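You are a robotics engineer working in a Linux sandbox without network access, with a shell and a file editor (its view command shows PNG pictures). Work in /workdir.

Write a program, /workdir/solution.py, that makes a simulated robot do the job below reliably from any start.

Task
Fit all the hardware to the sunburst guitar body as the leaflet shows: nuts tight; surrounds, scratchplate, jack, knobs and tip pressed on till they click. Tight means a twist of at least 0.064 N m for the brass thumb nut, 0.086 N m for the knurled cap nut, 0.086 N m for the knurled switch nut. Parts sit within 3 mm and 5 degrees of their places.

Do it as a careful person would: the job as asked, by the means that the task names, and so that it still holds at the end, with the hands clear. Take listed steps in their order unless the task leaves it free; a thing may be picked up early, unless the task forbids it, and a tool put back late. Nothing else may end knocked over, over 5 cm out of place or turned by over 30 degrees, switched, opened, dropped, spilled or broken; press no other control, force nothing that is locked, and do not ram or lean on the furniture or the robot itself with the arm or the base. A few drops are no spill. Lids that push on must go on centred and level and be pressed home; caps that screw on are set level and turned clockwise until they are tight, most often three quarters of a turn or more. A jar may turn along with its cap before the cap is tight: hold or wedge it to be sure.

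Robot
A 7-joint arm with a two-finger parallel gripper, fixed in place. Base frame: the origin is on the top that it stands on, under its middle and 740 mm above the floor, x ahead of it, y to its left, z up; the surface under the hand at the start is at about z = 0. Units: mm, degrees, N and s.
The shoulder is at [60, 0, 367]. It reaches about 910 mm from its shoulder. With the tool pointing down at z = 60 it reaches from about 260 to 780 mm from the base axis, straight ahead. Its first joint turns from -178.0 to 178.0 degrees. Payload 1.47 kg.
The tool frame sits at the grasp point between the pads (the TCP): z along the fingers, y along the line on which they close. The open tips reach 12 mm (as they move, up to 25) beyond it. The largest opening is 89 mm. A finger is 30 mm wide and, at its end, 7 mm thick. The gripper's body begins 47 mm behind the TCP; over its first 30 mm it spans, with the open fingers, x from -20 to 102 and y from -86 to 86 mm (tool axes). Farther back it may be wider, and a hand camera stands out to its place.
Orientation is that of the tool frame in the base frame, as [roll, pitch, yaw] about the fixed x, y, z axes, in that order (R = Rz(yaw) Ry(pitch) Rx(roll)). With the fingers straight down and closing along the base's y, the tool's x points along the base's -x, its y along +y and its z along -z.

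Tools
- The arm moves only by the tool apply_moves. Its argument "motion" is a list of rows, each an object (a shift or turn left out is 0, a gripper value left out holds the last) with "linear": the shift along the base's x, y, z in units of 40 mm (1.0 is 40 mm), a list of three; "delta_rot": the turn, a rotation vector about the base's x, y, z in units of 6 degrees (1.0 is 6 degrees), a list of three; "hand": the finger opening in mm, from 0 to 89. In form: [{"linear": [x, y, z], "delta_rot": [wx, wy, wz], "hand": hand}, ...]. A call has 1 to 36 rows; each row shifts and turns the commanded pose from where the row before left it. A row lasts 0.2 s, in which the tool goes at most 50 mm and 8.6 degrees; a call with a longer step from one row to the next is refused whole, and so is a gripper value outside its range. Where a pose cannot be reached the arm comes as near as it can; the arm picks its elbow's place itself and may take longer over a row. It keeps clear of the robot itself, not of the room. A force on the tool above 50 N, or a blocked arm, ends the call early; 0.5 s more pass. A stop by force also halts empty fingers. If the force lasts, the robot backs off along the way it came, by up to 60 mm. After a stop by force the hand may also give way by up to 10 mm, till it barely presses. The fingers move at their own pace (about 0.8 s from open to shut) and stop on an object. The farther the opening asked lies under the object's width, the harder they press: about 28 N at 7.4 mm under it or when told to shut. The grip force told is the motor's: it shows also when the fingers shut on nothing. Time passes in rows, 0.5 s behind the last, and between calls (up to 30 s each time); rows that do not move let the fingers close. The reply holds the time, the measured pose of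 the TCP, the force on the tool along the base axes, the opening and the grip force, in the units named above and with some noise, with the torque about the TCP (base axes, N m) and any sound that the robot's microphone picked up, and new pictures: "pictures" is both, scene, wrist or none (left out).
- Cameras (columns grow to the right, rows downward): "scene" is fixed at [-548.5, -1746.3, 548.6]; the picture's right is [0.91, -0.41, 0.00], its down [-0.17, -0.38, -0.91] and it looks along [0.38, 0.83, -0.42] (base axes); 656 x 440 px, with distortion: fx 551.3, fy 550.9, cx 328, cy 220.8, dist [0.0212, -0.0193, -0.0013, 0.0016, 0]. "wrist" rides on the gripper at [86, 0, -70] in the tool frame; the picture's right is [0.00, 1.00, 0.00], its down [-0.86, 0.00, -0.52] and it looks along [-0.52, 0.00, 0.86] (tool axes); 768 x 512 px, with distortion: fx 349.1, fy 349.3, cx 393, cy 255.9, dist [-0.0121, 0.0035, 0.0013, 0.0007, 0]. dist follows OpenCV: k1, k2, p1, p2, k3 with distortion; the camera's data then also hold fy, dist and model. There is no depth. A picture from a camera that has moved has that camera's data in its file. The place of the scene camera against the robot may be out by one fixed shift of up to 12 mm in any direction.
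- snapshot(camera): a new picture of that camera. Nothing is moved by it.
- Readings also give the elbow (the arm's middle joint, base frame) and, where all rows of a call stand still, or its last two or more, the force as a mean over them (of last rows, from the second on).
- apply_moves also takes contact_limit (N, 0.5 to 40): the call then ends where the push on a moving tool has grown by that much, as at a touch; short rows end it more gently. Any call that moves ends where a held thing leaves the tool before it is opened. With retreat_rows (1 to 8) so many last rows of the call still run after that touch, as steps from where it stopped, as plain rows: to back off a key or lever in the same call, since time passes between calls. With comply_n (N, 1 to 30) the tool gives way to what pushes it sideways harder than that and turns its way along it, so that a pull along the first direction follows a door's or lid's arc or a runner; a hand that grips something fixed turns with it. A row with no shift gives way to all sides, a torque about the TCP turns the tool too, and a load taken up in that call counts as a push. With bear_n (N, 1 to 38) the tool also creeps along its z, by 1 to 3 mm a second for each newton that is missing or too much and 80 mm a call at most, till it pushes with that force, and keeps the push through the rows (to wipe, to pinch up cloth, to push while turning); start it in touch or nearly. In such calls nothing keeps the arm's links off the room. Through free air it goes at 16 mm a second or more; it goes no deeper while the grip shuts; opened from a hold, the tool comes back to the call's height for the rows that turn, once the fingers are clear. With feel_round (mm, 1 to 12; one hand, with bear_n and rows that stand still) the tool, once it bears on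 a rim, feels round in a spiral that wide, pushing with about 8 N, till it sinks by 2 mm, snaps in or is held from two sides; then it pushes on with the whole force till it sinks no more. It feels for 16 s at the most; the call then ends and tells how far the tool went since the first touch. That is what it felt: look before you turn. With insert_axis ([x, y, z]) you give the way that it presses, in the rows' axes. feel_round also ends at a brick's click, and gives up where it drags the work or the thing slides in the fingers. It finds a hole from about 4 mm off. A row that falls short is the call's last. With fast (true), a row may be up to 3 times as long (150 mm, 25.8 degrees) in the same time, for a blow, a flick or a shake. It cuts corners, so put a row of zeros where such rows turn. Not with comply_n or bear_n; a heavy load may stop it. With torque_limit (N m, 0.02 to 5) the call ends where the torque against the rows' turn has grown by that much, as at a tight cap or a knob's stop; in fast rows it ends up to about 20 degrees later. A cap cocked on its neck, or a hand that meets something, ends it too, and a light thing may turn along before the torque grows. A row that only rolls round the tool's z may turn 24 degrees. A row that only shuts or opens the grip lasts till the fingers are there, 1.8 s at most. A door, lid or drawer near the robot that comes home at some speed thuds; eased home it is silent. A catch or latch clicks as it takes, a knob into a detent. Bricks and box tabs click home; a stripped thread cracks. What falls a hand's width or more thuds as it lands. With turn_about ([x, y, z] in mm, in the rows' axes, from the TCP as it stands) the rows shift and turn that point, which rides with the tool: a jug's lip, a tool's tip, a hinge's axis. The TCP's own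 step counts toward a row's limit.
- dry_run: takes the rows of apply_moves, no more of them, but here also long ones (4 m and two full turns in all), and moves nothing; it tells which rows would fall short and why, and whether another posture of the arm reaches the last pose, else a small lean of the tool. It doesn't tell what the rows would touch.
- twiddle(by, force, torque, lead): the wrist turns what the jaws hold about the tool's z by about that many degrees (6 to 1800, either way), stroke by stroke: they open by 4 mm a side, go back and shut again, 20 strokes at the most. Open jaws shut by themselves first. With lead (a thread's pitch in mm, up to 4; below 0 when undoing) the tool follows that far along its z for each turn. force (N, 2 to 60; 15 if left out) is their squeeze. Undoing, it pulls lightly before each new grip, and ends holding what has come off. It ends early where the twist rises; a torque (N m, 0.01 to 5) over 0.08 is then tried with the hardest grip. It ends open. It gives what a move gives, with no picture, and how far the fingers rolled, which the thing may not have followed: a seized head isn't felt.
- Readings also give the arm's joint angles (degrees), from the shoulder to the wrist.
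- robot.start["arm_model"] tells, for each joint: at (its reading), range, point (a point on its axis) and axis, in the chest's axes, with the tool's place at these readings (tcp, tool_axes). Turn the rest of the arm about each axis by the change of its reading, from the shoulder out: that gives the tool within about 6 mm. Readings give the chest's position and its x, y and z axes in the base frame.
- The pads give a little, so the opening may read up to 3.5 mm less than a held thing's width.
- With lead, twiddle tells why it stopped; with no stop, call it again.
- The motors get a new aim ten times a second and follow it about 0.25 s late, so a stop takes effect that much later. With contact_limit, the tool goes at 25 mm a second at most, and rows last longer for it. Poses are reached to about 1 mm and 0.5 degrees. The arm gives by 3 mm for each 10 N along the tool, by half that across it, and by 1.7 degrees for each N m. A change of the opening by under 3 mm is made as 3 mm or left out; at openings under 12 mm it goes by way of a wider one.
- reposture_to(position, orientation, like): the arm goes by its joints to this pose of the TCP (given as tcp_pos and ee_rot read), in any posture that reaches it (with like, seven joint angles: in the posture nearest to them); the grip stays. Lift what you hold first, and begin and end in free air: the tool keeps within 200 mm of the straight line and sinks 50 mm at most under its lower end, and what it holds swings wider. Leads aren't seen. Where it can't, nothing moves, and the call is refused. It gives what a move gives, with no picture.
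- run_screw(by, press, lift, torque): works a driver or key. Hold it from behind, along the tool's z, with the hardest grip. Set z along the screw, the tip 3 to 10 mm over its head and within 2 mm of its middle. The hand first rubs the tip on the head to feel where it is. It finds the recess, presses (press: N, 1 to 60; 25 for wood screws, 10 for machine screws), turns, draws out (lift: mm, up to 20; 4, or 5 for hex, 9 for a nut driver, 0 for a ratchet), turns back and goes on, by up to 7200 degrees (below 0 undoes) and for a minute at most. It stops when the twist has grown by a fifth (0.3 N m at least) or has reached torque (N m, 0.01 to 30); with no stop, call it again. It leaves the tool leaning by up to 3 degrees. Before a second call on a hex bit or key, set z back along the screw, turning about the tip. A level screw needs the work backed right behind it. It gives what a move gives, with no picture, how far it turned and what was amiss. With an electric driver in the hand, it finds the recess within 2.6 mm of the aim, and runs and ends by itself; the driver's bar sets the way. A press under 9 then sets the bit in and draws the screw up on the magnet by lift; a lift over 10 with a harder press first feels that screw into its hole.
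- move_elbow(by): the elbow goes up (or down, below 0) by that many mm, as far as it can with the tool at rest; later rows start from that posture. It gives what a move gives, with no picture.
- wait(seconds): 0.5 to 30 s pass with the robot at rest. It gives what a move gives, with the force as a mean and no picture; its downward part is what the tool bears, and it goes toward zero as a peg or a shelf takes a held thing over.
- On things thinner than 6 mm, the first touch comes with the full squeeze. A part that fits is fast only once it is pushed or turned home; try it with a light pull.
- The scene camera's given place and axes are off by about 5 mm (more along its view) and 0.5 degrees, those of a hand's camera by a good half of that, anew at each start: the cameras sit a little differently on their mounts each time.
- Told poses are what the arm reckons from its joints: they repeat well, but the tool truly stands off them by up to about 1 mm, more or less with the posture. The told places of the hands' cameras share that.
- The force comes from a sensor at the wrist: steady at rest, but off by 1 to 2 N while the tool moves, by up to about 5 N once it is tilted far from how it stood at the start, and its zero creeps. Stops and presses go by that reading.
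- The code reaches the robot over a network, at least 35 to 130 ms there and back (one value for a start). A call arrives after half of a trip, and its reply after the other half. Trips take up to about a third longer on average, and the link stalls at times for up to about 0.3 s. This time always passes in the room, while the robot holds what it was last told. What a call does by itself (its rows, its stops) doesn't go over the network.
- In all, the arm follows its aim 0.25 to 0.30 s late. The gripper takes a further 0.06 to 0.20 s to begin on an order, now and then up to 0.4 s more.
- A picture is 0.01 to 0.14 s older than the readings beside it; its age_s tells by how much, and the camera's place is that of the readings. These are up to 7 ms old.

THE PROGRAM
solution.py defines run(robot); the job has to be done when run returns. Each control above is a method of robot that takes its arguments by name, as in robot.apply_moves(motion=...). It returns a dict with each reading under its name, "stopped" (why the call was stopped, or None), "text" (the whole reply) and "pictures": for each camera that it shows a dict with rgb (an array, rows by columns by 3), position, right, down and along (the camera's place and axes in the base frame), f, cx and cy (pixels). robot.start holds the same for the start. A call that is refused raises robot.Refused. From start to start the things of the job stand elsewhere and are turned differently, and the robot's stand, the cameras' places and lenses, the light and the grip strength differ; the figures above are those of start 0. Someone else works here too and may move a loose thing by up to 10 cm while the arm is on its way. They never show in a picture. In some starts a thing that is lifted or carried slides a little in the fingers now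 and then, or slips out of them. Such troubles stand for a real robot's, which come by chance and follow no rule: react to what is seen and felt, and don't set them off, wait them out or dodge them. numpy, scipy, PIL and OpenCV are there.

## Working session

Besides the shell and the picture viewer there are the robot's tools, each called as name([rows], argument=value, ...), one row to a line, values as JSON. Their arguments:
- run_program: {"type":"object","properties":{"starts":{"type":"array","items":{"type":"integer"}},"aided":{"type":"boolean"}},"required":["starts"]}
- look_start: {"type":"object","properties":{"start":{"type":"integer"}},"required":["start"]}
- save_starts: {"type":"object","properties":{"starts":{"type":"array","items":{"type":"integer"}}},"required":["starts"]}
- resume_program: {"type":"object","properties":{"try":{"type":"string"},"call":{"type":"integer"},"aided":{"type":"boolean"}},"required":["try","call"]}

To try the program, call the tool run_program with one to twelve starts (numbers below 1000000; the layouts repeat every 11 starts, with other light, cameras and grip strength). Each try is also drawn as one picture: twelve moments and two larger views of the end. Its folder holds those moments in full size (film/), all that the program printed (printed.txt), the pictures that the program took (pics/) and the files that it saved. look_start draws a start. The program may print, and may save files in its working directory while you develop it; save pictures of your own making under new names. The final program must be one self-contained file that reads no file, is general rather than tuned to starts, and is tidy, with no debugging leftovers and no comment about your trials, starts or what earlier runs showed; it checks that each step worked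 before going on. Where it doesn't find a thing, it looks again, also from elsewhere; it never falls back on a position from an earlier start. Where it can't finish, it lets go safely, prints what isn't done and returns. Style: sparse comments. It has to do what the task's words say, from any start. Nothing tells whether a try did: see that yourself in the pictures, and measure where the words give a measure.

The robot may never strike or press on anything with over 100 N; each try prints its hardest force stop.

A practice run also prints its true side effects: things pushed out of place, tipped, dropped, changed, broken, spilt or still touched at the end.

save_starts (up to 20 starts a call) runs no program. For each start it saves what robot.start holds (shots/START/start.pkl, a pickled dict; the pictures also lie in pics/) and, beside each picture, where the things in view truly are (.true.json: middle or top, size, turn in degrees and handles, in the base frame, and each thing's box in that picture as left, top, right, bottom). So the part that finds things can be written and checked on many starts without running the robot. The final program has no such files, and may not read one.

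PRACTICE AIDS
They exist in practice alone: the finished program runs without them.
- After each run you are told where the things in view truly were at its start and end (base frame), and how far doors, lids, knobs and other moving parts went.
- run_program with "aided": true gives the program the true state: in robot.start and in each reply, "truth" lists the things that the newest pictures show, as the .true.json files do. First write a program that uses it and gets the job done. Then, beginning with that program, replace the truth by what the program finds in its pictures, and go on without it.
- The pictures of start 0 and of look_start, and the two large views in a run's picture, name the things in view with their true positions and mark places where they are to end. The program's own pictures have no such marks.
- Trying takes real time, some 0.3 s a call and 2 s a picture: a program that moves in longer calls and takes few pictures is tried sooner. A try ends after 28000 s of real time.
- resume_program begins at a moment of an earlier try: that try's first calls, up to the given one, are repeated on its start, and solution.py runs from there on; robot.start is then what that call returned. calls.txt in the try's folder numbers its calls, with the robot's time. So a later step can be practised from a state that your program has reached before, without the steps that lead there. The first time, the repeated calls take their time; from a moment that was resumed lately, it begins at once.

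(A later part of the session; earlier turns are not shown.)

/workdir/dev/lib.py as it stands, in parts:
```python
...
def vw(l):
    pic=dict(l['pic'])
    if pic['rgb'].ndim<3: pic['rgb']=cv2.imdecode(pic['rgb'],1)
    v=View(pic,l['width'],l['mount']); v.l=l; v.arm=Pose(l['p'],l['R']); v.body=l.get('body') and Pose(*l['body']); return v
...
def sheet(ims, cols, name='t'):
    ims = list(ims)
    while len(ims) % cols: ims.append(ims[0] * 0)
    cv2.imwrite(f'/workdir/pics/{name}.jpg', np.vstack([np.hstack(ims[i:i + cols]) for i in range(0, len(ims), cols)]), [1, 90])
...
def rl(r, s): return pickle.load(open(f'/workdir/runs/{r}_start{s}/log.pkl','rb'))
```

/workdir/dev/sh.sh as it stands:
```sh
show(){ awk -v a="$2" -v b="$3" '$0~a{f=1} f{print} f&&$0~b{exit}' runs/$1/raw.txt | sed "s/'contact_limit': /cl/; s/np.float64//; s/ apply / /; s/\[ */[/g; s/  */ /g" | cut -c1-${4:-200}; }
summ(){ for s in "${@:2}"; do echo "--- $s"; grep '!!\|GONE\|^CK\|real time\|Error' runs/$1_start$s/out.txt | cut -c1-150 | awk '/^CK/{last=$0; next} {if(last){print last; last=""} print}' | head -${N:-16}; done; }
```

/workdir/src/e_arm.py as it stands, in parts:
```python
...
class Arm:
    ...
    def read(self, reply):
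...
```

run_program(starts=[0,1,12,2,7,10,3], aided=true)

```text
start 0: the program ran to its end; ended at 410 s after 206 calls; force stops 0; side effects: none; picture: runs/031_start0/film.png
truly, at the start (base frame, mm): guitar bridge middle [36.0, -245.0, 7.0], turned 120.0 degrees; guitar tailpiece middle [370.0, -140.0, 7.0], turned -91.0 degrees; nickel humbucker middle [291.0, 432.0, 13.0], turned 80.0 degrees; blue block battery middle [528.0, -243.0, 9.0], turned 82.0 degrees; black switch washer middle [313.0, -304.0, 18.0], turned -90.0 degrees; brass thumb nut middle [283.0, -239.0, 13.0], turned -81.0 degrees; knurled cap nut middle [261.0, -200.0, 23.0], turned -90.0 degrees; brass thumb nut middle [210.0, -280.0, 13.0], turned -93.0 degrees; knurled cap nut middle [246.0, -272.0, 16.0], turned -85.0 degrees; cream pickup surround middle [470.0, 500.0, 4.0], turned 28.0 degrees; cream scratchplate middle [451.0, -272.0, 7.0], turned 104.0 degrees; knurled switch nut middle [330.0, -199.0, 17.0], turned -86.0 degrees; amber switch tip middle [524.0, -305.0, 6.0], turned -138.0 degrees; gold volume knob middle [459.0, -293.0, 21.0], turned 173.0 degrees; gold volume knob middle [265.0, -151.0, 8.0], turned 129.0 degrees; black tone knob middle [552.0, -139.0, 8.0], turned -115.0 degrees
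truly, at the end (base frame, mm): guitar bridge middle [36.0, -245.0, 7.0], turned 120.0 degrees; guitar tailpiece middle [370.0, -140.0, 7.0], turned -91.0 degrees; nickel humbucker middle [336.0, 28.0, 42.0], turned 90.0 degrees; black humbucker middle [336.0, 118.0, 42.0], turned -90.0 degrees; blue block battery middle [528.0, -243.0, 9.0], turned 82.0 degrees; black switch washer middle [313.0, -304.0, 18.0], turned -90.0 degrees; brass thumb nut middle [283.0, -239.0, 13.0], turned -81.0 degrees; knurled cap nut middle [261.0, -200.0, 23.0], turned -90.0 degrees; brass thumb nut middle [210.0, -280.0, 13.0], turned -93.0 degrees; knurled cap nut middle [246.0, -272.0, 16.0], turned -85.0 degrees; cream pickup surround middle [335.0, 118.0, 49.0], turned -90.0 degrees; cream pickup surround middle [335.0, 28.0, 49.0], turned -90.0 degrees; cream scratchplate middle [451.0, -272.0, 7.0], turned 104.0 degrees; knurled switch nut middle [330.0, -199.0, 17.0], turned -86.0 degrees; gold volume knob middle [459.0, -293.0, 21.0], turned 173.0 degrees; gold volume knob middle [265.0, -151.0, 8.0], turned 129.0 degrees
All the hardware is fitted.

start 1: the program ran to its end; ended at 665 s after 309 calls; force stops 1, the hardest at 168 N; side effects: none; picture: runs/031_start1/film.png
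truly, at the start (base frame, mm): guitar bridge middle [205.0, -130.0, 7.0], turned -88.0 degrees; guitar tailpiece middle [360.0, -165.0, 7.0], turned 89.0 degrees; blue block battery middle [405.0, -396.0, 9.0], turned -112.0 degrees; knurled cap nut middle [249.0, -249.0, 19.0], turned -102.0 degrees; brass thumb nut middle [151.0, -290.0, 13.0], turned -103.0 degrees; knurled cap nut middle [217.0, -286.0, 16.0], turned -114.0 degrees; cream pickup surround middle [505.0, 427.0, 4.0], turned -58.0 degrees; cream scratchplate middle [518.0, -228.0, 7.0], turned 132.0 degrees; knurled switch nut middle [295.0, -229.0, 14.0], turned -79.0 degrees; amber switch tip middle [409.0, -116.0, 6.0], turned -67.0 degrees; gold volume knob middle [336.0, -387.0, 8.0], turned -106.0 degrees; gold volume knob middle [266.0, -178.0, 18.0], turned 87.0 degrees; black tone knob middle [368.0, -219.0, 8.0], turned -25.0 degrees; black tone knob middle [427.0, -328.0, 8.0], turned -58.0 degrees; round jack cup middle [396.0, -267.0, 11.0], turned -20.0 degrees; guitar body leaflet middle [546.0, 110.0, 133.0], turned -90.0 degrees
truly, at the end (base frame, mm): guitar bridge middle [205.0, -130.0, 7.0], turned -88.0 degrees; guitar tailpiece middle [360.0, -165.0, 7.0], turned 89.0 degrees; blue block battery middle [405.0, -396.0, 9.0], turned -112.0 degrees; brass thumb nut middle [55.0, -290.0, 3.0], turned 74.0 degrees; knurled cap nut middle [249.0, -249.0, 19.0], turned -102.0 degrees; knurled cap nut middle [217.0, -286.0, 16.0], turned -114.0 degrees; cream pickup surround middle [505.0, 427.0, 4.0], turned -58.0 degrees; cream scratchplate middle [518.0, -228.0, 7.0], turned 132.0 degrees; knurled switch nut middle [295.0, -229.0, 14.0], turned -79.0 degrees; gold volume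 knob middle [336.0, -387.0, 8.0], turned -106.0 degrees; gold volume knob middle [266.0, -178.0, 18.0], turned 87.0 degrees; black tone knob middle [368.0, -219.0, 8.0], turned -25.0 degrees; black tone knob middle [427.0, -328.0, 8.0], turned -58.0 degrees; round jack cup middle [396.0, -267.0, 11.0], turned -20.0 degrees; purple plug middle [126.0, -426.0, 10.0], turned 63.0 degrees; purple lead middle [207.0, -389.0, 6.0]
Stopped: the place of the thumb nut is out of reach.
Not fitted: thumb nut, thumb nut.

start 12: the program ran to its end; ended at 662 s after 311 calls; force stops 1, the hardest at 126 N; side effects: none; picture: runs/031_start12/film.png
truly, at the start (base frame, mm): guitar bridge middle [205.0, -130.0, 7.0], turned -88.0 degrees; guitar tailpiece middle [360.0, -165.0, 7.0], turned 89.0 degrees; nickel humbucker middle [220.0, 553.0, 13.0], turned 170.0 degrees; black humbucker middle [276.0, 443.0, 13.0], turned 175.0 degrees; blue block battery middle [406.0, -396.0, 9.0], turned -112.0 degrees; knurled cap nut middle [249.0, -248.0, 19.0], turned -102.0 degrees; brass thumb nut middle [151.0, -290.0, 13.0], turned -103.0 degrees; knurled cap nut middle [218.0, -286.0, 16.0], turned -114.0 degrees; cream pickup surround middle [505.0, 427.0, 4.0], turned -58.0 degrees; cream scratchplate middle [518.0, -228.0, 7.0], turned 132.0 degrees; knurled switch nut middle [296.0, -229.0, 14.0], turned -79.0 degrees; amber switch tip middle [409.0, -116.0, 6.0], turned -67.0 degrees; gold volume knob middle [336.0, -387.0, 8.0], turned -105.0 degrees; gold volume knob middle [266.0, -178.0, 18.0], turned 87.0 degrees; black tone knob middle [368.0, -219.0, 8.0], turned -25.0 degrees; black tone knob middle [427.0, -328.0, 8.0], turned -57.0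 degrees
truly, at the end (base frame, mm): guitar bridge middle [205.0, -130.0, 7.0], turned -88.0 degrees; guitar tailpiece middle [360.0, -165.0, 7.0], turned 89.0 degrees; nickel humbucker middle [220.0, 553.0, 13.0], turned 170.0 degrees; blue block battery middle [406.0, -396.0, 9.0], turned -112.0 degrees; knurled cap nut middle [249.0, -248.0, 19.0], turned -102.0 degrees; brass thumb nut middle [55.0, -291.0, 3.0], turned 40.0 degrees; knurled cap nut middle [218.0, -286.0, 16.0], turned -114.0 degrees; cream pickup surround middle [505.0, 427.0, 4.0], turned -58.0 degrees; cream scratchplate middle [518.0, -228.0, 7.0], turned 132.0 degrees; knurled switch nut middle [296.0, -229.0, 14.0], turned -79.0 degrees; gold volume knob middle [336.0, -387.0, 8.0], turned -105.0 degrees; gold volume knob middle [266.0, -178.0, 18.0], turned 87.0 degrees; black tone knob middle [368.0, -219.0, 8.0], turned -25.0 degrees; black tone knob middle [427.0, -328.0, 8.0], turned -57.0 degrees; round jack cup middle [396.0, -267.0, 11.0], turned -20.0 degrees; purple plug middle [126.0, -426.0, 10.0], turned 63.0 degrees
Stopped: the place of the thumb nut is out of reach.
Not fitted: thumb nut, thumb nut.

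start 2: the program ran to its end; ended at 441 s after 217 calls; force stops 0; side effects: none; picture: runs/031_start2/film.png
truly, at the start (base frame, mm): guitar bridge middle [580.0, -50.0, 7.0], turned -49.0 degrees; guitar tailpiece middle [367.0, 14.0, 7.0], turned -90.0 degrees; nickel humbucker middle [183.0, 563.0, 13.0], turned -166.0 degrees; black humbucker middle [274.0, 681.0, 13.0], turned 120.0 degrees; blue block battery middle [496.0, 9.0, 9.0], turned 6.0 degrees; black switch washer middle [313.0, -154.0, 18.0], turned -90.0 degrees; knurled cap nut middle [253.0, -87.0, 16.0], turned -106.0 degrees; brass thumb nut middle [199.0, -135.0, 13.0], turned -87.0 degrees; knurled cap nut middle [257.0, -127.0, 16.0], turned -97.0 degrees; cream scratchplate middle [470.0, -168.0, 7.0], turned 138.0 degrees; knurled switch nut middle [300.0, -68.0, 14.0], turned -94.0 degrees; amber switch tip middle [144.0, -127.0, 6.0], turned -165.0 degrees; gold volume knob middle [528.0, -62.0, 8.0], turned 23.0 degrees; gold volume knob middle [369.0, -241.0, 8.0], turned 86.0 degrees; black tone knob middle [489.0, -125.0, 8.0], turned 26.0 degrees; black tone knob middle [344.0, -94.0, 18.0], turned 94.0 degrees
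truly, at the end (base frame, mm): guitar bridge middle [580.0, -50.0, 7.0], turned -49.0 degrees; guitar tailpiece middle [367.0, 14.0, 7.0], turned -90.0 degrees; nickel humbucker middle [335.0, 178.0, 42.0], turned 90.0 degrees; black humbucker middle [335.0, 268.0, 42.0], turned 90.0 degrees; blue block battery middle [496.0, 9.0, 9.0], turned 6.0 degrees; black switch washer middle [313.0, -154.0, 18.0], turned -90.0 degrees; brass thumb nut middle [207.0, -84.0, 13.0], turned -85.0 degrees; knurled cap nut middle [253.0, -87.0, 16.0], turned -106.0 degrees; brass thumb nut middle [199.0, -135.0, 13.0], turned -87.0 degrees; knurled cap nut middle [257.0, -127.0, 16.0], turned -97.0 degrees; cream pickup surround middle [335.0, 268.0, 49.0], turned 91.0 degrees; cream pickup surround middle [335.0, 178.0, 49.0], turned 90.0 degrees; cream scratchplate middle [470.0, -168.0, 7.0], turned 138.0 degrees; knurled switch nut middle [300.0, -68.0, 14.0], turned -94.0 degrees; amber switch tip middle [144.0, -127.0, 6.0], turned -165.0 degrees; gold volume knob middle [528.0, -62.0, 8.0], turned 23.0 degrees
All the hardware is fitted.

start 7: the program ran to its end; ended at 1009 s after 487 calls; force stops 0; side effects: none; picture: runs/031_start7/film.png
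truly, at the start (base frame, mm): guitar bridge middle [205.0, -82.0, 7.0], turned -87.0 degrees; guitar tailpiece middle [618.0, -120.0, 7.0], turned 53.0 degrees; blue block battery middle [405.0, -93.0, 9.0], turned -104.0 degrees; black switch washer middle [313.0, -254.0, 18.0], turned -90.0 degrees; brass thumb nut middle [209.0, -174.0, 13.0], turned -121.0 degrees; knurled cap nut middle [352.0, -160.0, 16.0], turned -76.0 degrees; knurled cap nut middle [294.0, -206.0, 16.0], turned -74.0 degrees; cream pickup surround middle [336.0, 457.0, 4.0], turned 25.0 degrees; cream scratchplate middle [462.0, -241.0, 7.0], turned -112.0 degrees; knurled switch nut middle [279.0, -146.0, 14.0], turned -83.0 degrees; amber switch tip middle [482.0, -76.0, 6.0], turned 67.0 degrees; gold volume knob middle [239.0, -60.0, 12.0], turned -175.0 degrees; gold volume knob middle [354.0, -241.0, 21.0], turned 133.0 degrees; black tone knob middle [160.0, -230.0, 8.0], turned -156.0 degrees; black tone knob middle [311.0, -99.0, 8.0], turned 91.0 degrees; round jack cup middle [458.0, -259.0, 24.0], turned 54.0 degrees
truly, at the end (base frame, mm): guitar bridge middle [205.0, -82.0, 7.0], turned -87.0 degrees; guitar tailpiece middle [618.0, -120.0, 7.0], turned 53.0 degrees; black humbucker middle [334.0, 168.0, 42.0], turned -90.0 degrees; blue block battery middle [405.0, -93.0, 9.0], turned -104.0 degrees; black switch washer middle [313.0, -254.0, 18.0], turned -90.0 degrees; brass thumb nut middle [209.0, -174.0, 13.0], turned -121.0 degrees; knurled cap nut middle [352.0, -160.0, 16.0], turned -76.0 degrees; knurled cap nut middle [294.0, -206.0, 16.0], turned -74.0 degrees; cream scratchplate middle [462.0, -241.0, 7.0], turned -112.0 degrees; knurled switch nut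 middle [279.0, -146.0, 14.0], turned -83.0 degrees; amber switch tip middle [482.0, -76.0, 6.0], turned 67.0 degrees; gold volume knob middle [239.0, -60.0, 12.0], turned -175.0 degrees; gold volume knob middle [354.0, -241.0, 21.0], turned 133.0 degrees; black tone knob middle [160.0, -230.0, 8.0], turned -156.0 degrees; black tone knob middle [311.0, -99.0, 8.0], turned 91.0 degrees; round jack cup middle [458.0, -259.0, 24.0], turned 54.0 degrees
CRASH ion.py", line 2109, in look2
    if a.reply['time'] > MAXT[0]: raise RuntimeError('dev time limit')
                                  ^^^^^^^^^^^^^^^^^^^^^^^^^^^^^^^^^^^^
RuntimeError: dev time limit

start 10: the program ran to its end; ended at 355 s after 185 calls; force stops 0; side effects: none; picture: runs/031_start10/film.png
truly, at the start (base frame, mm): guitar bridge middle [521.0, 278.0, 7.0], turned 3.0 degrees; guitar tailpiece middle [258.0, 133.0, 7.0], turned -39.0 degrees; nickel humbucker middle [-214.0, 531.0, 13.0], turned -42.0 degrees; black humbucker middle [-191.0, 232.0, 13.0], turned 64.0 degrees; blue block battery middle [342.0, 198.0, 9.0], turned 46.0 degrees; black switch washer middle [366.0, 6.0, 18.0], turned -45.0 degrees; cream pickup surround middle [-151.0, 620.0, 4.0], turned -118.0 degrees; cream scratchplate middle [429.0, 158.0, 7.0], turned -48.0 degrees; knurled switch nut middle [334.0, 97.0, 14.0], turned -75.0 degrees; amber switch tip middle [394.0, 5.0, 19.0], turned 2.0 degrees; gold volume knob middle [230.0, 143.0, 12.0], turned 52.0 degrees; gold volume knob middle [486.0, 7.0, 8.0], turned -135.0 degrees; black tone knob middle [472.0, 72.0, 8.0], turned -90.0 degrees; black tone knob middle [439.0, 238.0, 8.0], turned -1.0 degrees; round jack cup middle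 [508.0, 103.0, 11.0], turned -119.0 degrees; purple plug middle [469.0, -63.0, 10.0], turned 162.0 degrees
truly, at the end (base frame, mm): guitar bridge middle [51.0, 351.0, 55.0], turned 135.0 degrees; guitar tailpiece middle [258.0, 133.0, 7.0], turned -39.0 degrees; nickel humbucker middle [-214.0, 531.0, 13.0], turned -42.0 degrees; black humbucker middle [83.0, 321.0, 42.0], turned 135.0 degrees; blue block battery middle [342.0, 198.0, 9.0], turned 46.0 degrees; black switch washer middle [366.0, 6.0, 18.0], turned -45.0 degrees; brass thumb nut middle [260.0, -3.0, 13.0], turned -42.0 degrees; knurled cap nut middle [286.0, 38.0, 16.0], turned -44.0 degrees; brass thumb nut middle [320.0, 54.0, 17.0], turned -50.0 degrees; knurled cap nut middle [320.0, -14.0, 16.0], turned -35.0 degrees; cream pickup surround middle [-151.0, 620.0, 4.0], turned -118.0 degrees; cream pickup surround middle [83.0, 320.0, 49.0], turned -45.0 degrees; cream scratchplate middle [429.0, 158.0, 7.0], turned -48.0 degrees; knurled switch nut middle [334.0, 97.0, 14.0], turned -75.0 degrees; amber switch tip middle [394.0, 5.0, 19.0], turned 2.0 degrees; gold volume knob middle [230.0, 143.0, 12.0], turned 52.0 degrees
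All the hardware is fitted.

start 3: the program ran to its end; ended at 306 s after 145 calls; force stops 0; side effects: none; picture: runs/031_start3/film.png
truly, at the start (base frame, mm): guitar bridge middle [230.0, -130.0, 7.0], turned 68.0 degrees; guitar tailpiece middle [320.0, 128.0, 7.0], turned -45.0 degrees; black humbucker middle [-145.0, 383.0, 13.0], turned -22.0 degrees; blue block battery middle [484.0, 258.0, 9.0], turned 116.0 degrees; black switch washer middle [401.0, -29.0, 18.0], turned -45.0 degrees; brass thumb nut middle [340.0, -89.0, 13.0], turned -41.0 degrees; knurled cap nut middle [354.0, -42.0, 16.0], turned -62.0 degrees; cream pickup surround middle [-264.0, 354.0, 4.0], turned 80.0 degrees; cream scratchplate middle [527.0, 75.0, 7.0], turned 167.0 degrees; knurled switch nut middle [327.0, 65.0, 14.0], turned -45.0 degrees; amber switch tip middle [471.0, 196.0, 6.0], turned 65.0 degrees; gold volume knob middle [481.0, 143.0, 8.0], turned -28.0 degrees; gold volume knob middle [239.0, -38.0, 21.0], turned 45.0 degrees; black tone knob middle [427.0, -68.0, 8.0], turned 138.0 degrees; black tone knob middle [351.0, 23.0, 18.0], turned -160.0 degrees; round jack cup middle [369.0, 103.0, 21.0], turned 17.0 degrees
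truly, at the end (base frame, mm): guitar bridge middle [230.0, -130.0, 7.0], turned 68.0 degrees; guitar tailpiece middle [320.0, 128.0, 7.0], turned -45.0 degrees; black humbucker middle [118.0, 286.0, 42.0], turned -45.0 degrees; blue block battery middle [484.0, 258.0, 9.0], turned 116.0 degrees; black switch washer middle [401.0, -29.0, 18.0], turned -45.0 degrees; brass thumb nut middle [304.0, -74.0, 13.0], turned -40.0 degrees; knurled cap nut middle [292.0, -13.0, 16.0], turned -52.0 degrees; brass thumb nut middle [340.0, -89.0, 13.0], turned -41.0 degrees; knurled cap nut middle [354.0, -42.0, 16.0], turned -62.0 degrees; cream pickup surround middle [-264.0, 354.0, 4.0], turned 80.0 degrees; cream pickup surround middle [118.0, 285.0, 49.0], turned -45.0 degrees; cream scratchplate middle [527.0, 75.0, 7.0], turned 167.0 degrees; knurled switch nut middle [327.0, 65.0, 14.0], turned -45.0 degrees; gold volume knob middle [481.0, 143.0, 8.0], turned -28.0 degrees; gold volume knob middle [239.0, -38.0, 21.0], turned 45.0 degrees; black tone knob middle [427.0, -68.0, 8.0], turned 138.0 degrees
All the hardware is fitted.
```

```bash
cd /workdir; . dev/sh.sh; cut -c1-170 runs/031_start1/out.txt | head -30; grep -n -B9 -A3 'at 168 N' runs/031_start1/raw.txt | head -16| sed "s/'contact_limit': /cl/; s/np.float64//; s/ apply / /; s/\[ */[/g; s/  */ /g" | cut -c1-330;  grep -n -B3 -A1 'at 126 N' runs/031_start12/raw.txt | head -6| sed "s/'contact_limit': /cl/; s/np.float64//; s/ apply / /; s/\[ */[/g; s/  */ /g" | cut -c1-330; echo; cut -c1-170 runs/031_start7/out.txt | head -40
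```

```text
  take_stock 20 missing []
CK n=0 t=131.5 call=80 real=252 cpu=49
== thumb nut
  inspect v38 thumb nut [ 408.3 -133.5   12.9] t0 s0.69 [true-est [ 0.3 -0.9  0.1] t0]
  take thumb nut lean 0>0 roll 12 bite 4.8 w19.7 miss [ 0.2  0.  -0.5]
  aim v40 held [ 0.4  0.4 25.3] t0.2 s0.78 [true-est [ 1.3  0.1 -0.7] t0] body [0.  0.2] -0.01 s0.56
  aim v41 held [ 0.5  0.3 25.4] t0.3 s0.73 [true-est [ 0.6 -0.4 -0.4] t0] body [0.1 0.1] -0.04 s0.55
  insert off [ 0.1 -0.1  5.1] F[ 0.2 -0.5  1.6] clicks 0
  screw False off [ 4.5 -5.8 -3. ]
  !! gap t239 v42: the guitar body is not where it was
  spot_guitar [ 3.5 -5.2 45. ] 1.7
  look_about v48 [-44.  -36.9   0. ] missing []
== thumb nut
  inspect v51 thumb nut [ 349.9 -109.9   12.9] t0 s0.70 [true-est [ 0.7 -0.6  0.1] t0]
  take thumb nut lean 0>0 roll -27 bite 4.9 w19.7 miss [0.3 0.  0.5]
  lay [ 409.5 -229.9    3.2] t0
  inspect v55 thumb nut [ 409.3 -229.3    2.9] t0 s0.70 [true-est [ 0.3 -1.1  0.1] t0]
  !! mount t324 v55: the place of the thumb nut is out of reach
  spot_guitar [ 3.5 -5.6 45. ] 1.7
== thumb nut
  inspect v60 thumb nut [ 409.3 -229.2    2.9] t0 s0.70 [true-est [ 0.3 -1.3  0.1] t0]
  take thumb nut lean 0>0 roll 1 bite 4.9 w19.7 miss [ 0.5  0.  -0.9]
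  lay [ 410.6 -229.9    3.3] t0
  inspect v64 thumb nut [ 410.1 -228.9    2.9] t0 s0.71 [true-est [ 0.4 -1.6  0.1] t0]
  !! mount t390 v64: the place of the thumb nut is out of reach
  spot_guitar [ 3.5 -5.3 45. ] 1.7
== thumb nut
  inspect v69 thumb nut [ 410.  -228.6    2.9] t0 s0.69 [true-est [ 0.6 -1.8  0.1] t0]
  take thumb nut lean 0>0 roll 1 bite 4.9 w19.7 miss [-0.5  0.  -0.1]
  lay [ 410.7 -230.2    2.9] t0
106-100 t198 1 {'pictures': 'wrist'} -> [-43.9 -37.9 64.9] [179.7 -0.1 44.7] F [0.3 -0.2 -0.3] Mz 0.01 w 19.2 
107-## aim v41 held [0.5 0.3 25.4] t0.3 s0.73 [true-est [0.6 -0.4 -0.4] t0] body [0.1 0.1] -0.04 s0.55
108-101 t199 3 [0.1 -0. -10.5] {cl6} -> [-43.7 -37.2 53.7] [-179.9 0.1 44.7] F [0.1 -0.1 -0.4] Mz 0.01 w 19.2 
109-102 t202 11 [-0.4 0.2 -21.3] {cl4.0} -> [-43.8 -37.7 33.5] [-179.8 0.1 45.2] F [0.2 -0.5 1.6] Mz 0.0 w 19.2 stopped in row 11: CONTACT 
110-## insert off [0.1 -0.1 5.1] F[0.2 -0.5 1.6] clicks 0
111-103 t210 twidd 0 {'by': 75.23731150501152, 'force': 15, 'lead': 0.7, 'torque': 0.1} -> [-43. -37.6 33.5] [-179.9 0.1 -30.2] F [0.1 -0.1 -0.2] Mz 0.02 w 29.2 fingers rolled: 75.0 ; strokes: 2 [-44 12 68 168 -58 13 111]
112-104 t214 18 [0. 0. -5.5] -> [-43.4 -37.9 28.5] [179.6 -0.1 120.1] F [0.2 0. -0.2] Mz 0.02 w 29.2 
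113-105 t222 twidd 0 {'by': 150.13696242941384, 'force': 15, 'lead': 0.7, 'torque': 0.1} -> [-43. -37.8 28.1] [-180. -0.1 -30. ] F [0.2 -0.2 -0.4] Mz 0.02 w 29.2 fingers rolled: 150.0 ; strokes: 2 [-11 6 40 170 -40 6 99]
114-106 t226 18 -> [-42.5 -37.2 28.4] [-179.9 0. 120.3] F [0.4 -0.1 -0.1] Mz 0.01 w 29.2 
115:107 t232 twidd 0 {'by': 150.33766057210244, 'force': 15, 'lead': 0.7, 'torque': 0.1} -> [-39.4 -43.4 25.4] [-180. 0.2 29. ] F [-5. -4.6 12.1] Mz 0.03 w 18.9 stops so far: 1, the hardest at 168 N ; stopped: the force on the tool passed its limit at 168 N (the readings are from after the stop); the commanded pose is now the me
116-## screw False off [4.5 -5.8 -3. ]
117:108 t234 1 28.5 -> [-39.5 -43.2 25.4] [180. 0.2 28.8] F [0.4 -0.2 -0.2] Mz 0.01 w 28.1 stops so far: 1, the hardest at 168 N 
118:109 t238 13 [0. 0. 62.3] {cl8} -> [-39.4 -43.8 87.8] [180. 0.3 28.9] F [0.2 -0.1 -0.4] Mz 0.01 w 28.1 stops so far: 1, the hardest at 168 N 
119:110 t239 1 {'pictures': 'wrist'} -> [-39.3 -43.7 87.6] [180. 0.3 28.9] F [0.1 0. -0.3] Mz 0.01 w 28.1 stops so far: 1, the hardest at 168 N 
120-## !! gap t239 v42: the guitar body is not where it was
121:111 t240 1 89.0 -> [-39.3 -43.7 87.5] [180. 0.3 28.9] F [0.2 0. -0.2] Mz 0.01 w 88.3 stops so far: 1, the hardest at 168 N 
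114-106 t225 18 -> [-44.5 -37.1 27.8] [-180. 0. 120.3] F [-0.2 -0.2 0.4] Mz -0.01 w 29.2 
115-107 t233 twidd 0 {'by': 150.4563911831616, 'force': 15, 'lead': 0.7, 'torque': 0.1} -> [-43.6 -37.6 28.2] [-179.7 0.1 -30.6] F [0.1 -0.4 0.6] Mz 0.0 w 29.2 fingers rolled: 150.0 ; strokes: 2 [9 4 24 172 -22 4 86]
116-108 t237 18 -> [-43.7 -37.8 28.3] [179.7 -0.1 120.1] F [0.3 -0.3 0.2] Mz 0.0 w 29.6 
117:109 t241 twidd 0 {'by': 150.2558675798669, 'force': 15, 'lead': 0.7, 'torque': 0.1} -> [-39.8 -43.6 25.4] [-179.9 0. 105.6] F [-3.4 -3.2 4.3] Mz 0.0 w 19.2 stops so far: 1, the hardest at 126 N ; stopped: the force on the tool passed its limit at 126 N (the readings are from after the stop); the commanded pose is now the mea
118-## screw False off [4.2 -6.6 -3.6]
119:110 t243 1 28.5 -> [-39.9 -43.5 25.4] [-179.9 0. 105.6] F [0.2 -0.5 0.6] Mz 0.01 w 28.1 stops so far: 1, the hardest at 126 N 

  take_stock 20 missing []
CK n=0 t=114.5 call=76 real=250 cpu=51
== black pickup
  inspect v37 black pickup [-238.  -228.7   12.9] t0 s0.56 [true-est [-0.1  0.9  0.1] t0]
  take black pickup lean 0>0 roll 74 bite 7.5 w38.0 miss [-0.2  0.   0.1]
  aim v39 held [-0.8  0.4 41.4] t0.4 s0.49 [true-est [-0.5  0.1  0.2] t0] body [0.  0.2] 0.01 s0.69
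  aim v40 held [ 0.7  0.6 42.7] t0.8 s0.45 [true-est [-0.2 -1.  -1.9] t0] body [0.3 0.2] -0.01 s0.67
  insert off [-0.7  0.4  1.4] F[-0.3  0.2  6.9] clicks 0
  gap v41 1.4 [true-est [-0.2 -0.9  0.1] t0]
CK n=1 t=203.8 call=102 real=337 cpu=53
== nickel pickup
  inspect v44 nickel pickup [-153.1 -277.7   12.7] t0 s0.46 [true-est [ 0.  -0.   0.3] t0]
  !! leave t229 v45: the part has left the fingers
  spot_guitar [ 0.1 -0.2 45. ] 0.0
  look_about v51 [-152.2 -277.1    0. ] missing ['nickel pickup']
== nickel pickup
  take_stock 18 missing ['nickel pickup']
  look_about v82 [ 0.1 -0.2 45. ] missing []
  inspect v85 nickel pickup GONE
  look_about v89 [168.6 145.6  14.7] missing ['nickel pickup']
  take_stock 18 missing ['nickel pickup']
  look_about v109 [ 0.1 -0.2 45. ] missing []
  inspect v112 nickel pickup GONE
  look_about v116 [168.6 145.5  14.7] missing ['nickel pickup']
  take_stock 18 missing ['nickel pickup']
  look_about v147 [ 0.1 -0.2 45. ] missing []
  inspect v150 nickel pickup GONE
  take_stock 18 missing ['nickel pickup']
  look_about v177 [ 0.1 -0.2 45. ] missing []
  inspect v180 nickel pickup GONE
  look_about v184 [168.6 145.6  14.8] missing ['nickel pickup']
  take_stock 18 missing ['nickel pickup']
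  look_about v203 [ 0.1 -0.2 45. ] missing []
Traceback (most recent call last):
  File "solution.py", line 2097, in run
    try: f(Spy(robot))
         ~^^^^^^^^^^^^
  File "solution.py", line 1987, in run
    stage()
    ~~~~~^^
```

```bash
cd /workdir; for f in 031_start1 031_start12 030_start1; do grep -m1 'passed its limit' runs/$f/raw.txt | cut -c200-; grep -m1 -A6 'passed its limit' runs/$f/raw.txt | grep repos | head -1 | cut -c1-250; done; for f in 030_start0 030_start3 030_start7; do echo $f; grep twidd runs/$f/raw.txt | sed 's/.*\(\[[^[]*\]\)$/\1/; s/  */ /g; s/\[ /[/' | tr '\n' ' ' | cut -c1-1500; echo; done; ls runs/031_start1; sed -n '105,108p' runs/031_start1/calls.txt | cut -c1-300
```

```text
168 N ; stopped: the force on the tool passed its limit at 168 N (the readings are from after the stop); the commanded pose is now the measured one ; fingers rolled: 83.0 ; strokes: 2 [-17   8  43 170 -51   7  48]
6 N ; stopped: the force on the tool passed its limit at 126 N (the readings are from after the stop); the commanded pose is now the measured one ; fingers rolled: 11.0 ; strokes: 1 [-19   9  45 170 -54   8 -27]
67 N ; stopped: the force on the tool passed its limit at 67 N (the readings are from after the stop); the commanded pose is now the measured one ; fingers rolled: 40.0 ; strokes: 1 [ 29   4   8 174 -14   2 -10]
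030_start0
[41 14 -11 153 12 14 64] [40 15 -10 152 13 13 63] [38 15 -9 152 12 13 64] [38 15 -8 152 10 13 65] [37 15 -8 153 9 13 66] [36 15 -7 152 9 13 66] [36 15 -6 153 9 13 66] [36 15 -7 153 8 12 67] [35 15 -6 153 8 12 67] [35 15 -6 153 7 13 67] [34 15 -6 153 7 13 68] [34 15 -5 153 7 13 67] [35 15 -6 153 7 13 68] [34 15 -5 152 7 13 68] [17 15 8 153 -12 12 2] [0 17 22 152 -26 14 -55] [49 7 -12 166 8 7 75] [45 8 -9 165 10 8 72] [45 8 -8 165 10 7 72] [43 8 -7 165 8 8 74] [42 8 -6 165 8 7 74] [42 8 -6 165 6 7 75] [40 8 -4 165 7 7 74] [40 8 -4 165 6 7 74] [40 8 -4 165 6 7 75] [40 8 -4 165 5 7 76] [39 8 -4 165 4 7 76] [38 8 -3 165 4 7 76] [39 8 -4 165 4 6 76] [38 8 -2 165 4 7 77] [23 8 9 165 -9 7 20] [5 9 22 164 -26 8 -50] [46 13 -11 148 8 19 73] [42 15 -7 148 6 17 74] [40 15 -6 148 5 18 75] [40 15 -5 148 4 17 75] [39 14 -4 148 3 18 76] [38 15 -4 148 3 18 76] [38 14 -4 148 4 17 76] [38 15 -4 148 3 17 77] [37 15 -3 148 3 18 76] [36 14 -2 148 3 17 76] [37 14 -3 148 1 18 78] [36 15 -3 148 1 18 78] [36 14 -2 148 2 18 77] [36 14 -2 148 2 17 77] [22 15 10 148 -10 17 14] [5 16 24 147 -22 19 -53] [48 5 -6 161 1 14 71] [47 7 -5 161 3 13 69] [45 7 -3 161 2 12 71] [42 6 0 161 -1 13 72] [40 6 2 161 -1 13 72] [39 7 3 161 -2 13 73] [37 7 4 161 -2 12 72] [37 7 4 161 -3 12 74] [36 7 5 161 -2 12 73] [35 6 6 161 -2 12 73] [35 7 6 161 -3 13 74] [35 7 6 161 -3 12 74] [35 7 6 161 -5 12 75] [34 7 7 161 -3 12 74] [25 7 15 161 -8 12 24] [8 8 30 160 -17 13 -66] 

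030_start3
[71 13 8 154 -7 13 86] [72 14 7 154 -7 12 86] [72 14 8 154 -8 12 87] [72 14 8 153 -9 13 88] [70 14 9 153 -9 13 88] [71 14 8 154 -9 12 88] [70 15 9 154 -10 12 89] [70 14 9 154 -10 12 89] [70 14 9 154 -10 12 89] [70 14 9 154 -10 12 89] [70 14 8 153 -12 13 90] [70 14 9 153 -11 13 90] [70 15 9 154 -10 12 89] [70 15 9 154 -11 12 89] [52 16 24 152 -27 14 25] [37 19 37 151 -40 18 -33] [89 7 1 165 2 8 73] [82 8 6 164 -7 7 80] [79 8 8 164 -10 8 82] [77 8 10 164 -11 8 83] [76 8 11 164 -11 7 83] [75 8 12 164 -12 8 84] [73 8 13 164 -11 8 82] [74 8 12 164 -13 7 85] [73 9 13 164 -14 8 86] [72 9 13 164 -14 8 85] [72 9 13 164 -14 7 85] [73 9 12 164 -15 7 85] [72 8 14 164 -14 8 84] [73 9 12 164 -15 7 86] [55 10 27 163 -28 9 24] [40 12 39 162 -42 12 -34] [92 13 -4 148 2 19 70] [81 15 5 148 -3 18 74] [74 15 11 148 -9 18 78] [72 15 12 148 -10 18 80] [70 15 14 148 -12 18 80] [69 15 15 148 -13 18 81] [69 16 15 148 -13 18 82] [68 15 16 148 -14 18 81] [68 15 17 147 -13 18 82] [67 15 17 148 -13 18 81] [68 16 16 147 -14 18 82] [67 16 17 147 -14 19 81] [67 15 17 148 -14 18 82] [67 15 17 148 -14 18 82] [54 17 28 147 -24 20 28] [36 22 44 146 -39 23 -44] [91 6 5 159 -2 15 83] [83 8 12 159 -7 13 86] [75 8 19 159 -10 13 88] [74 8 20 159 -12 14 90] [73 8 21 159 -12 14 90] [72 8 21 159 -12 13 89] [72 9 21 159 -13 13 91] [70 8 23 159 -13 14 91] [71 9 22 159 -14 13 91] [70 8 23 159 -14 14 92] [69 9 23 159 -13 14 90] [70 9 23 159 -14 13 92] [70 9 22 159 -15 13 92] [70 8 23 159 -15 14 93] [56 10 35 159 -22 14 31]

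030_start7
[47 17 -11 148 11 16 71] [44 18 -8 147 10 15 72] [43 18 -8 148 8 15 73] [42 18 -7 147 8 16 73] [42 18 -7 148 8 15 73] [42 17 -6 148 7 15 74] [42 18 -6 148 8 15 74] [41 17 -6 148 7 15 74] [41 18 -6 148 7 15 74] [41 18 -6 147 6 15 75] [40 18 -5 148 7 15 74] [41 18 -5 148 7 15 74] [41 18 -5 147 6 15 75] [40 18 -5 147 6 15 74] [24 18 8 147 -9 16 15] [7 19 23 146 -26 17 -50] [50 10 -7 159 4 11 69] [49 12 -6 159 7 10 67] [48 11 -5 159 6 10 68] [47 12 -4 159 5 9 68] [47 11 -4 159 3 10 70] [45 12 -3 159 3 10 69] [42 11 0 159 2 10 70] [44 11 -1 159 2 9 70] [43 11 -1 159 1 10 71] [42 11 0 159 1 10 71] [42 11 0 159 1 10 71] [42 11 0 159 1 10 71] [42 11 0 159 1 10 71] [42 11 -1 159 0 9 71] [28 12 10 159 -14 10 21] [8 13 27 158 -31 12 -52] [50 17 -9 142 8 22 64] [45 18 -5 142 4 20 66] [44 18 -4 142 3 20 67] [42 18 -3 142 2 20 68] [41 18 -2 142 2 20 68] [40 18 -1 142 2 20 68] [40 18 -1 142 1 20 68] [40 18 -1 142 0 20 69] [39 18 0 142 1 20 69] [39 18 0 142 0 20 69] [39 18 0 142 0 20 69] [39 18 0 142 0 20 70] [39 18 0 142 0 20 69] [38 18 1 142 0 20 69] [24 18 14 142 -13 20 7] [8 21 28 141 -27 23 -60] [56 9 -8 154 5 17 74] [51 11 -3 154 3 15 76] [49 11 -1 154 2 15 76] [48 11 0 154 0 15 78] [46 11 2 154 0 15 78] [46 11 2 154 -2 15 79] [45 11 3 154 -2 15 79] [44 11 3 154 -2 15 79] [44 11 3 154 -2 15 80] [43 11 4 154 -2 15 79] [43 11 4 154 -3 15 80] [43 11 4 154 -2 16 80] [43 11 4 154 -4 15 81] [42 11 5 154 -4 16 80] [31 11 15 154 -9 16 29] [17 12 27 153 -19 16 -34] 

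calls.txt
ck.pkl
film
film.png
log.pkl
out.txt
pics
printed.txt
raw.txt
solution.py
105 221.9 s twiddle
106 226.1 s apply_moves
107 232.3 s twiddle
108 233.7 s apply_moves
```

```bash
cd /workdir; . dev/sh.sh; show 031_start7 'inspect v44' 'look_about v51' 220 | head -14; cat > /tmp/t1.py <<'EOF'
exec(open('/workdir/dev/lib.py').read())
L=rl('031',7)
for i in (45,46,47,48,49,50,51,82): print(i,[(t['centre'],t.get('tilt')) for t in L[i]['truth'] if 'nickel' in t['name']])
sheet([cv2.resize(vw(L[i]).rgb[:,:,::-1],(512,341)) for i in (44,45,46,47,49,51)],3)
EOF
python3 /tmp/t1.py
```

```text
## inspect v44 nickel pickup [-153.1 -277.7 12.7] t0 s0.46 [true-est [0. -0. 0.3] t0]
111 t217 1 47.0 -> [-152. -277.1 38.9] [-180. -1.1 150.4] F [0.2 0.2 0.4] Mz -0.01 w 47.2 
112 t220 repos 0 -> [-152.8 -277.8 51.8] [-179.9 0. 27.5] F [0. -0.2 0.3] Mz -0.02 w 47.2 [94 5 -4 159 2 15 62]
113 t221 1 {'pictures': 'wrist'} -> [-152.9 -277.8 51.8] [-179.8 0. 27.6] F [-0.1 -0.2 0.2] Mz -0.01 w 47.2 
114 t223 10 [-0. -0.2 -46.2] {cl6.0} -> [-153.8 -277.9 5.6] [179.8 0. 27.8] F [-0.1 0. 0.7] Mz -0.01 w 47.2 
115 t225 5 [0.1 -1.1 -9. ] {cl4.0} -> [-152. -278.5 -3.6] [179.8 0. 27.8] F [0.1 -0.1 0.6] Mz 0.0 w 47.2 
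116 t227 1 0.0 -> [-152.3 -278.5 -3.4] [179.8 -0.1 27.8] F [0.3 -0.1 0.6] Mz 0.0 w 38.0 
117 t229 11 [0. 0. 55.] {cl8} -> [-151.7 -278.3 42.1] [179.8 -0.1 27.9] F [0. -0.3 0.6] Mz -0.01 w 0.0 stopped in row 10: the held thing left the tool; the commanded pose is now the measured one 
## !! leave t229 v45: the part has left the fingers
118 t231 1 89.0 -> [-151.5 -278.1 42.1] [179.8 -0.1 27.9] F [0.1 0. 0.4] Mz -0.01 w 88.8 
119 t232 repos 0 -> [-16.1 17.4 159.3] [-179.7 -11.3 -10.7] F [-0.2 0.2 0.3] Mz -0.02 w 88.8 [35 -17 0 159 -16 30 58]
120 t233 1 {'pictures': 'wrist'} -> [-17. 18.1 159.6] [-179.9 -11.4 -10.6] F [0.1 0. 0.4] Mz -0.01 w 88.8 
121 t236 repos 0 -> [-37.6 3.8 158.8] [-179.9 -11.1 79.3] F [0. -0.3 0.7] Mz 0.0 w 88.8 [35 -16 -1 158 15 31 -58]
122 t237 1 {'pictures': 'wrist'} -> [-37.6 3.8 158.8] [-179.9 -11.1 79.2] F [0. -0.4 0.7] Mz -0.01 w 88.8 
45 [([57.0, 321.0, 13.0], 0)]
46 [([61.0, 316.0, 19.0], 90)]
47 [([61.0, 316.0, 19.0], 90)]
48 [([61.0, 316.0, 19.0], 90)]
49 [([61.0, 316.0, 19.0], 90)]
50 [([61.0, 316.0, 19.0], 90)]
51 [([61.0, 316.0, 19.0], 90)]
82 []
```

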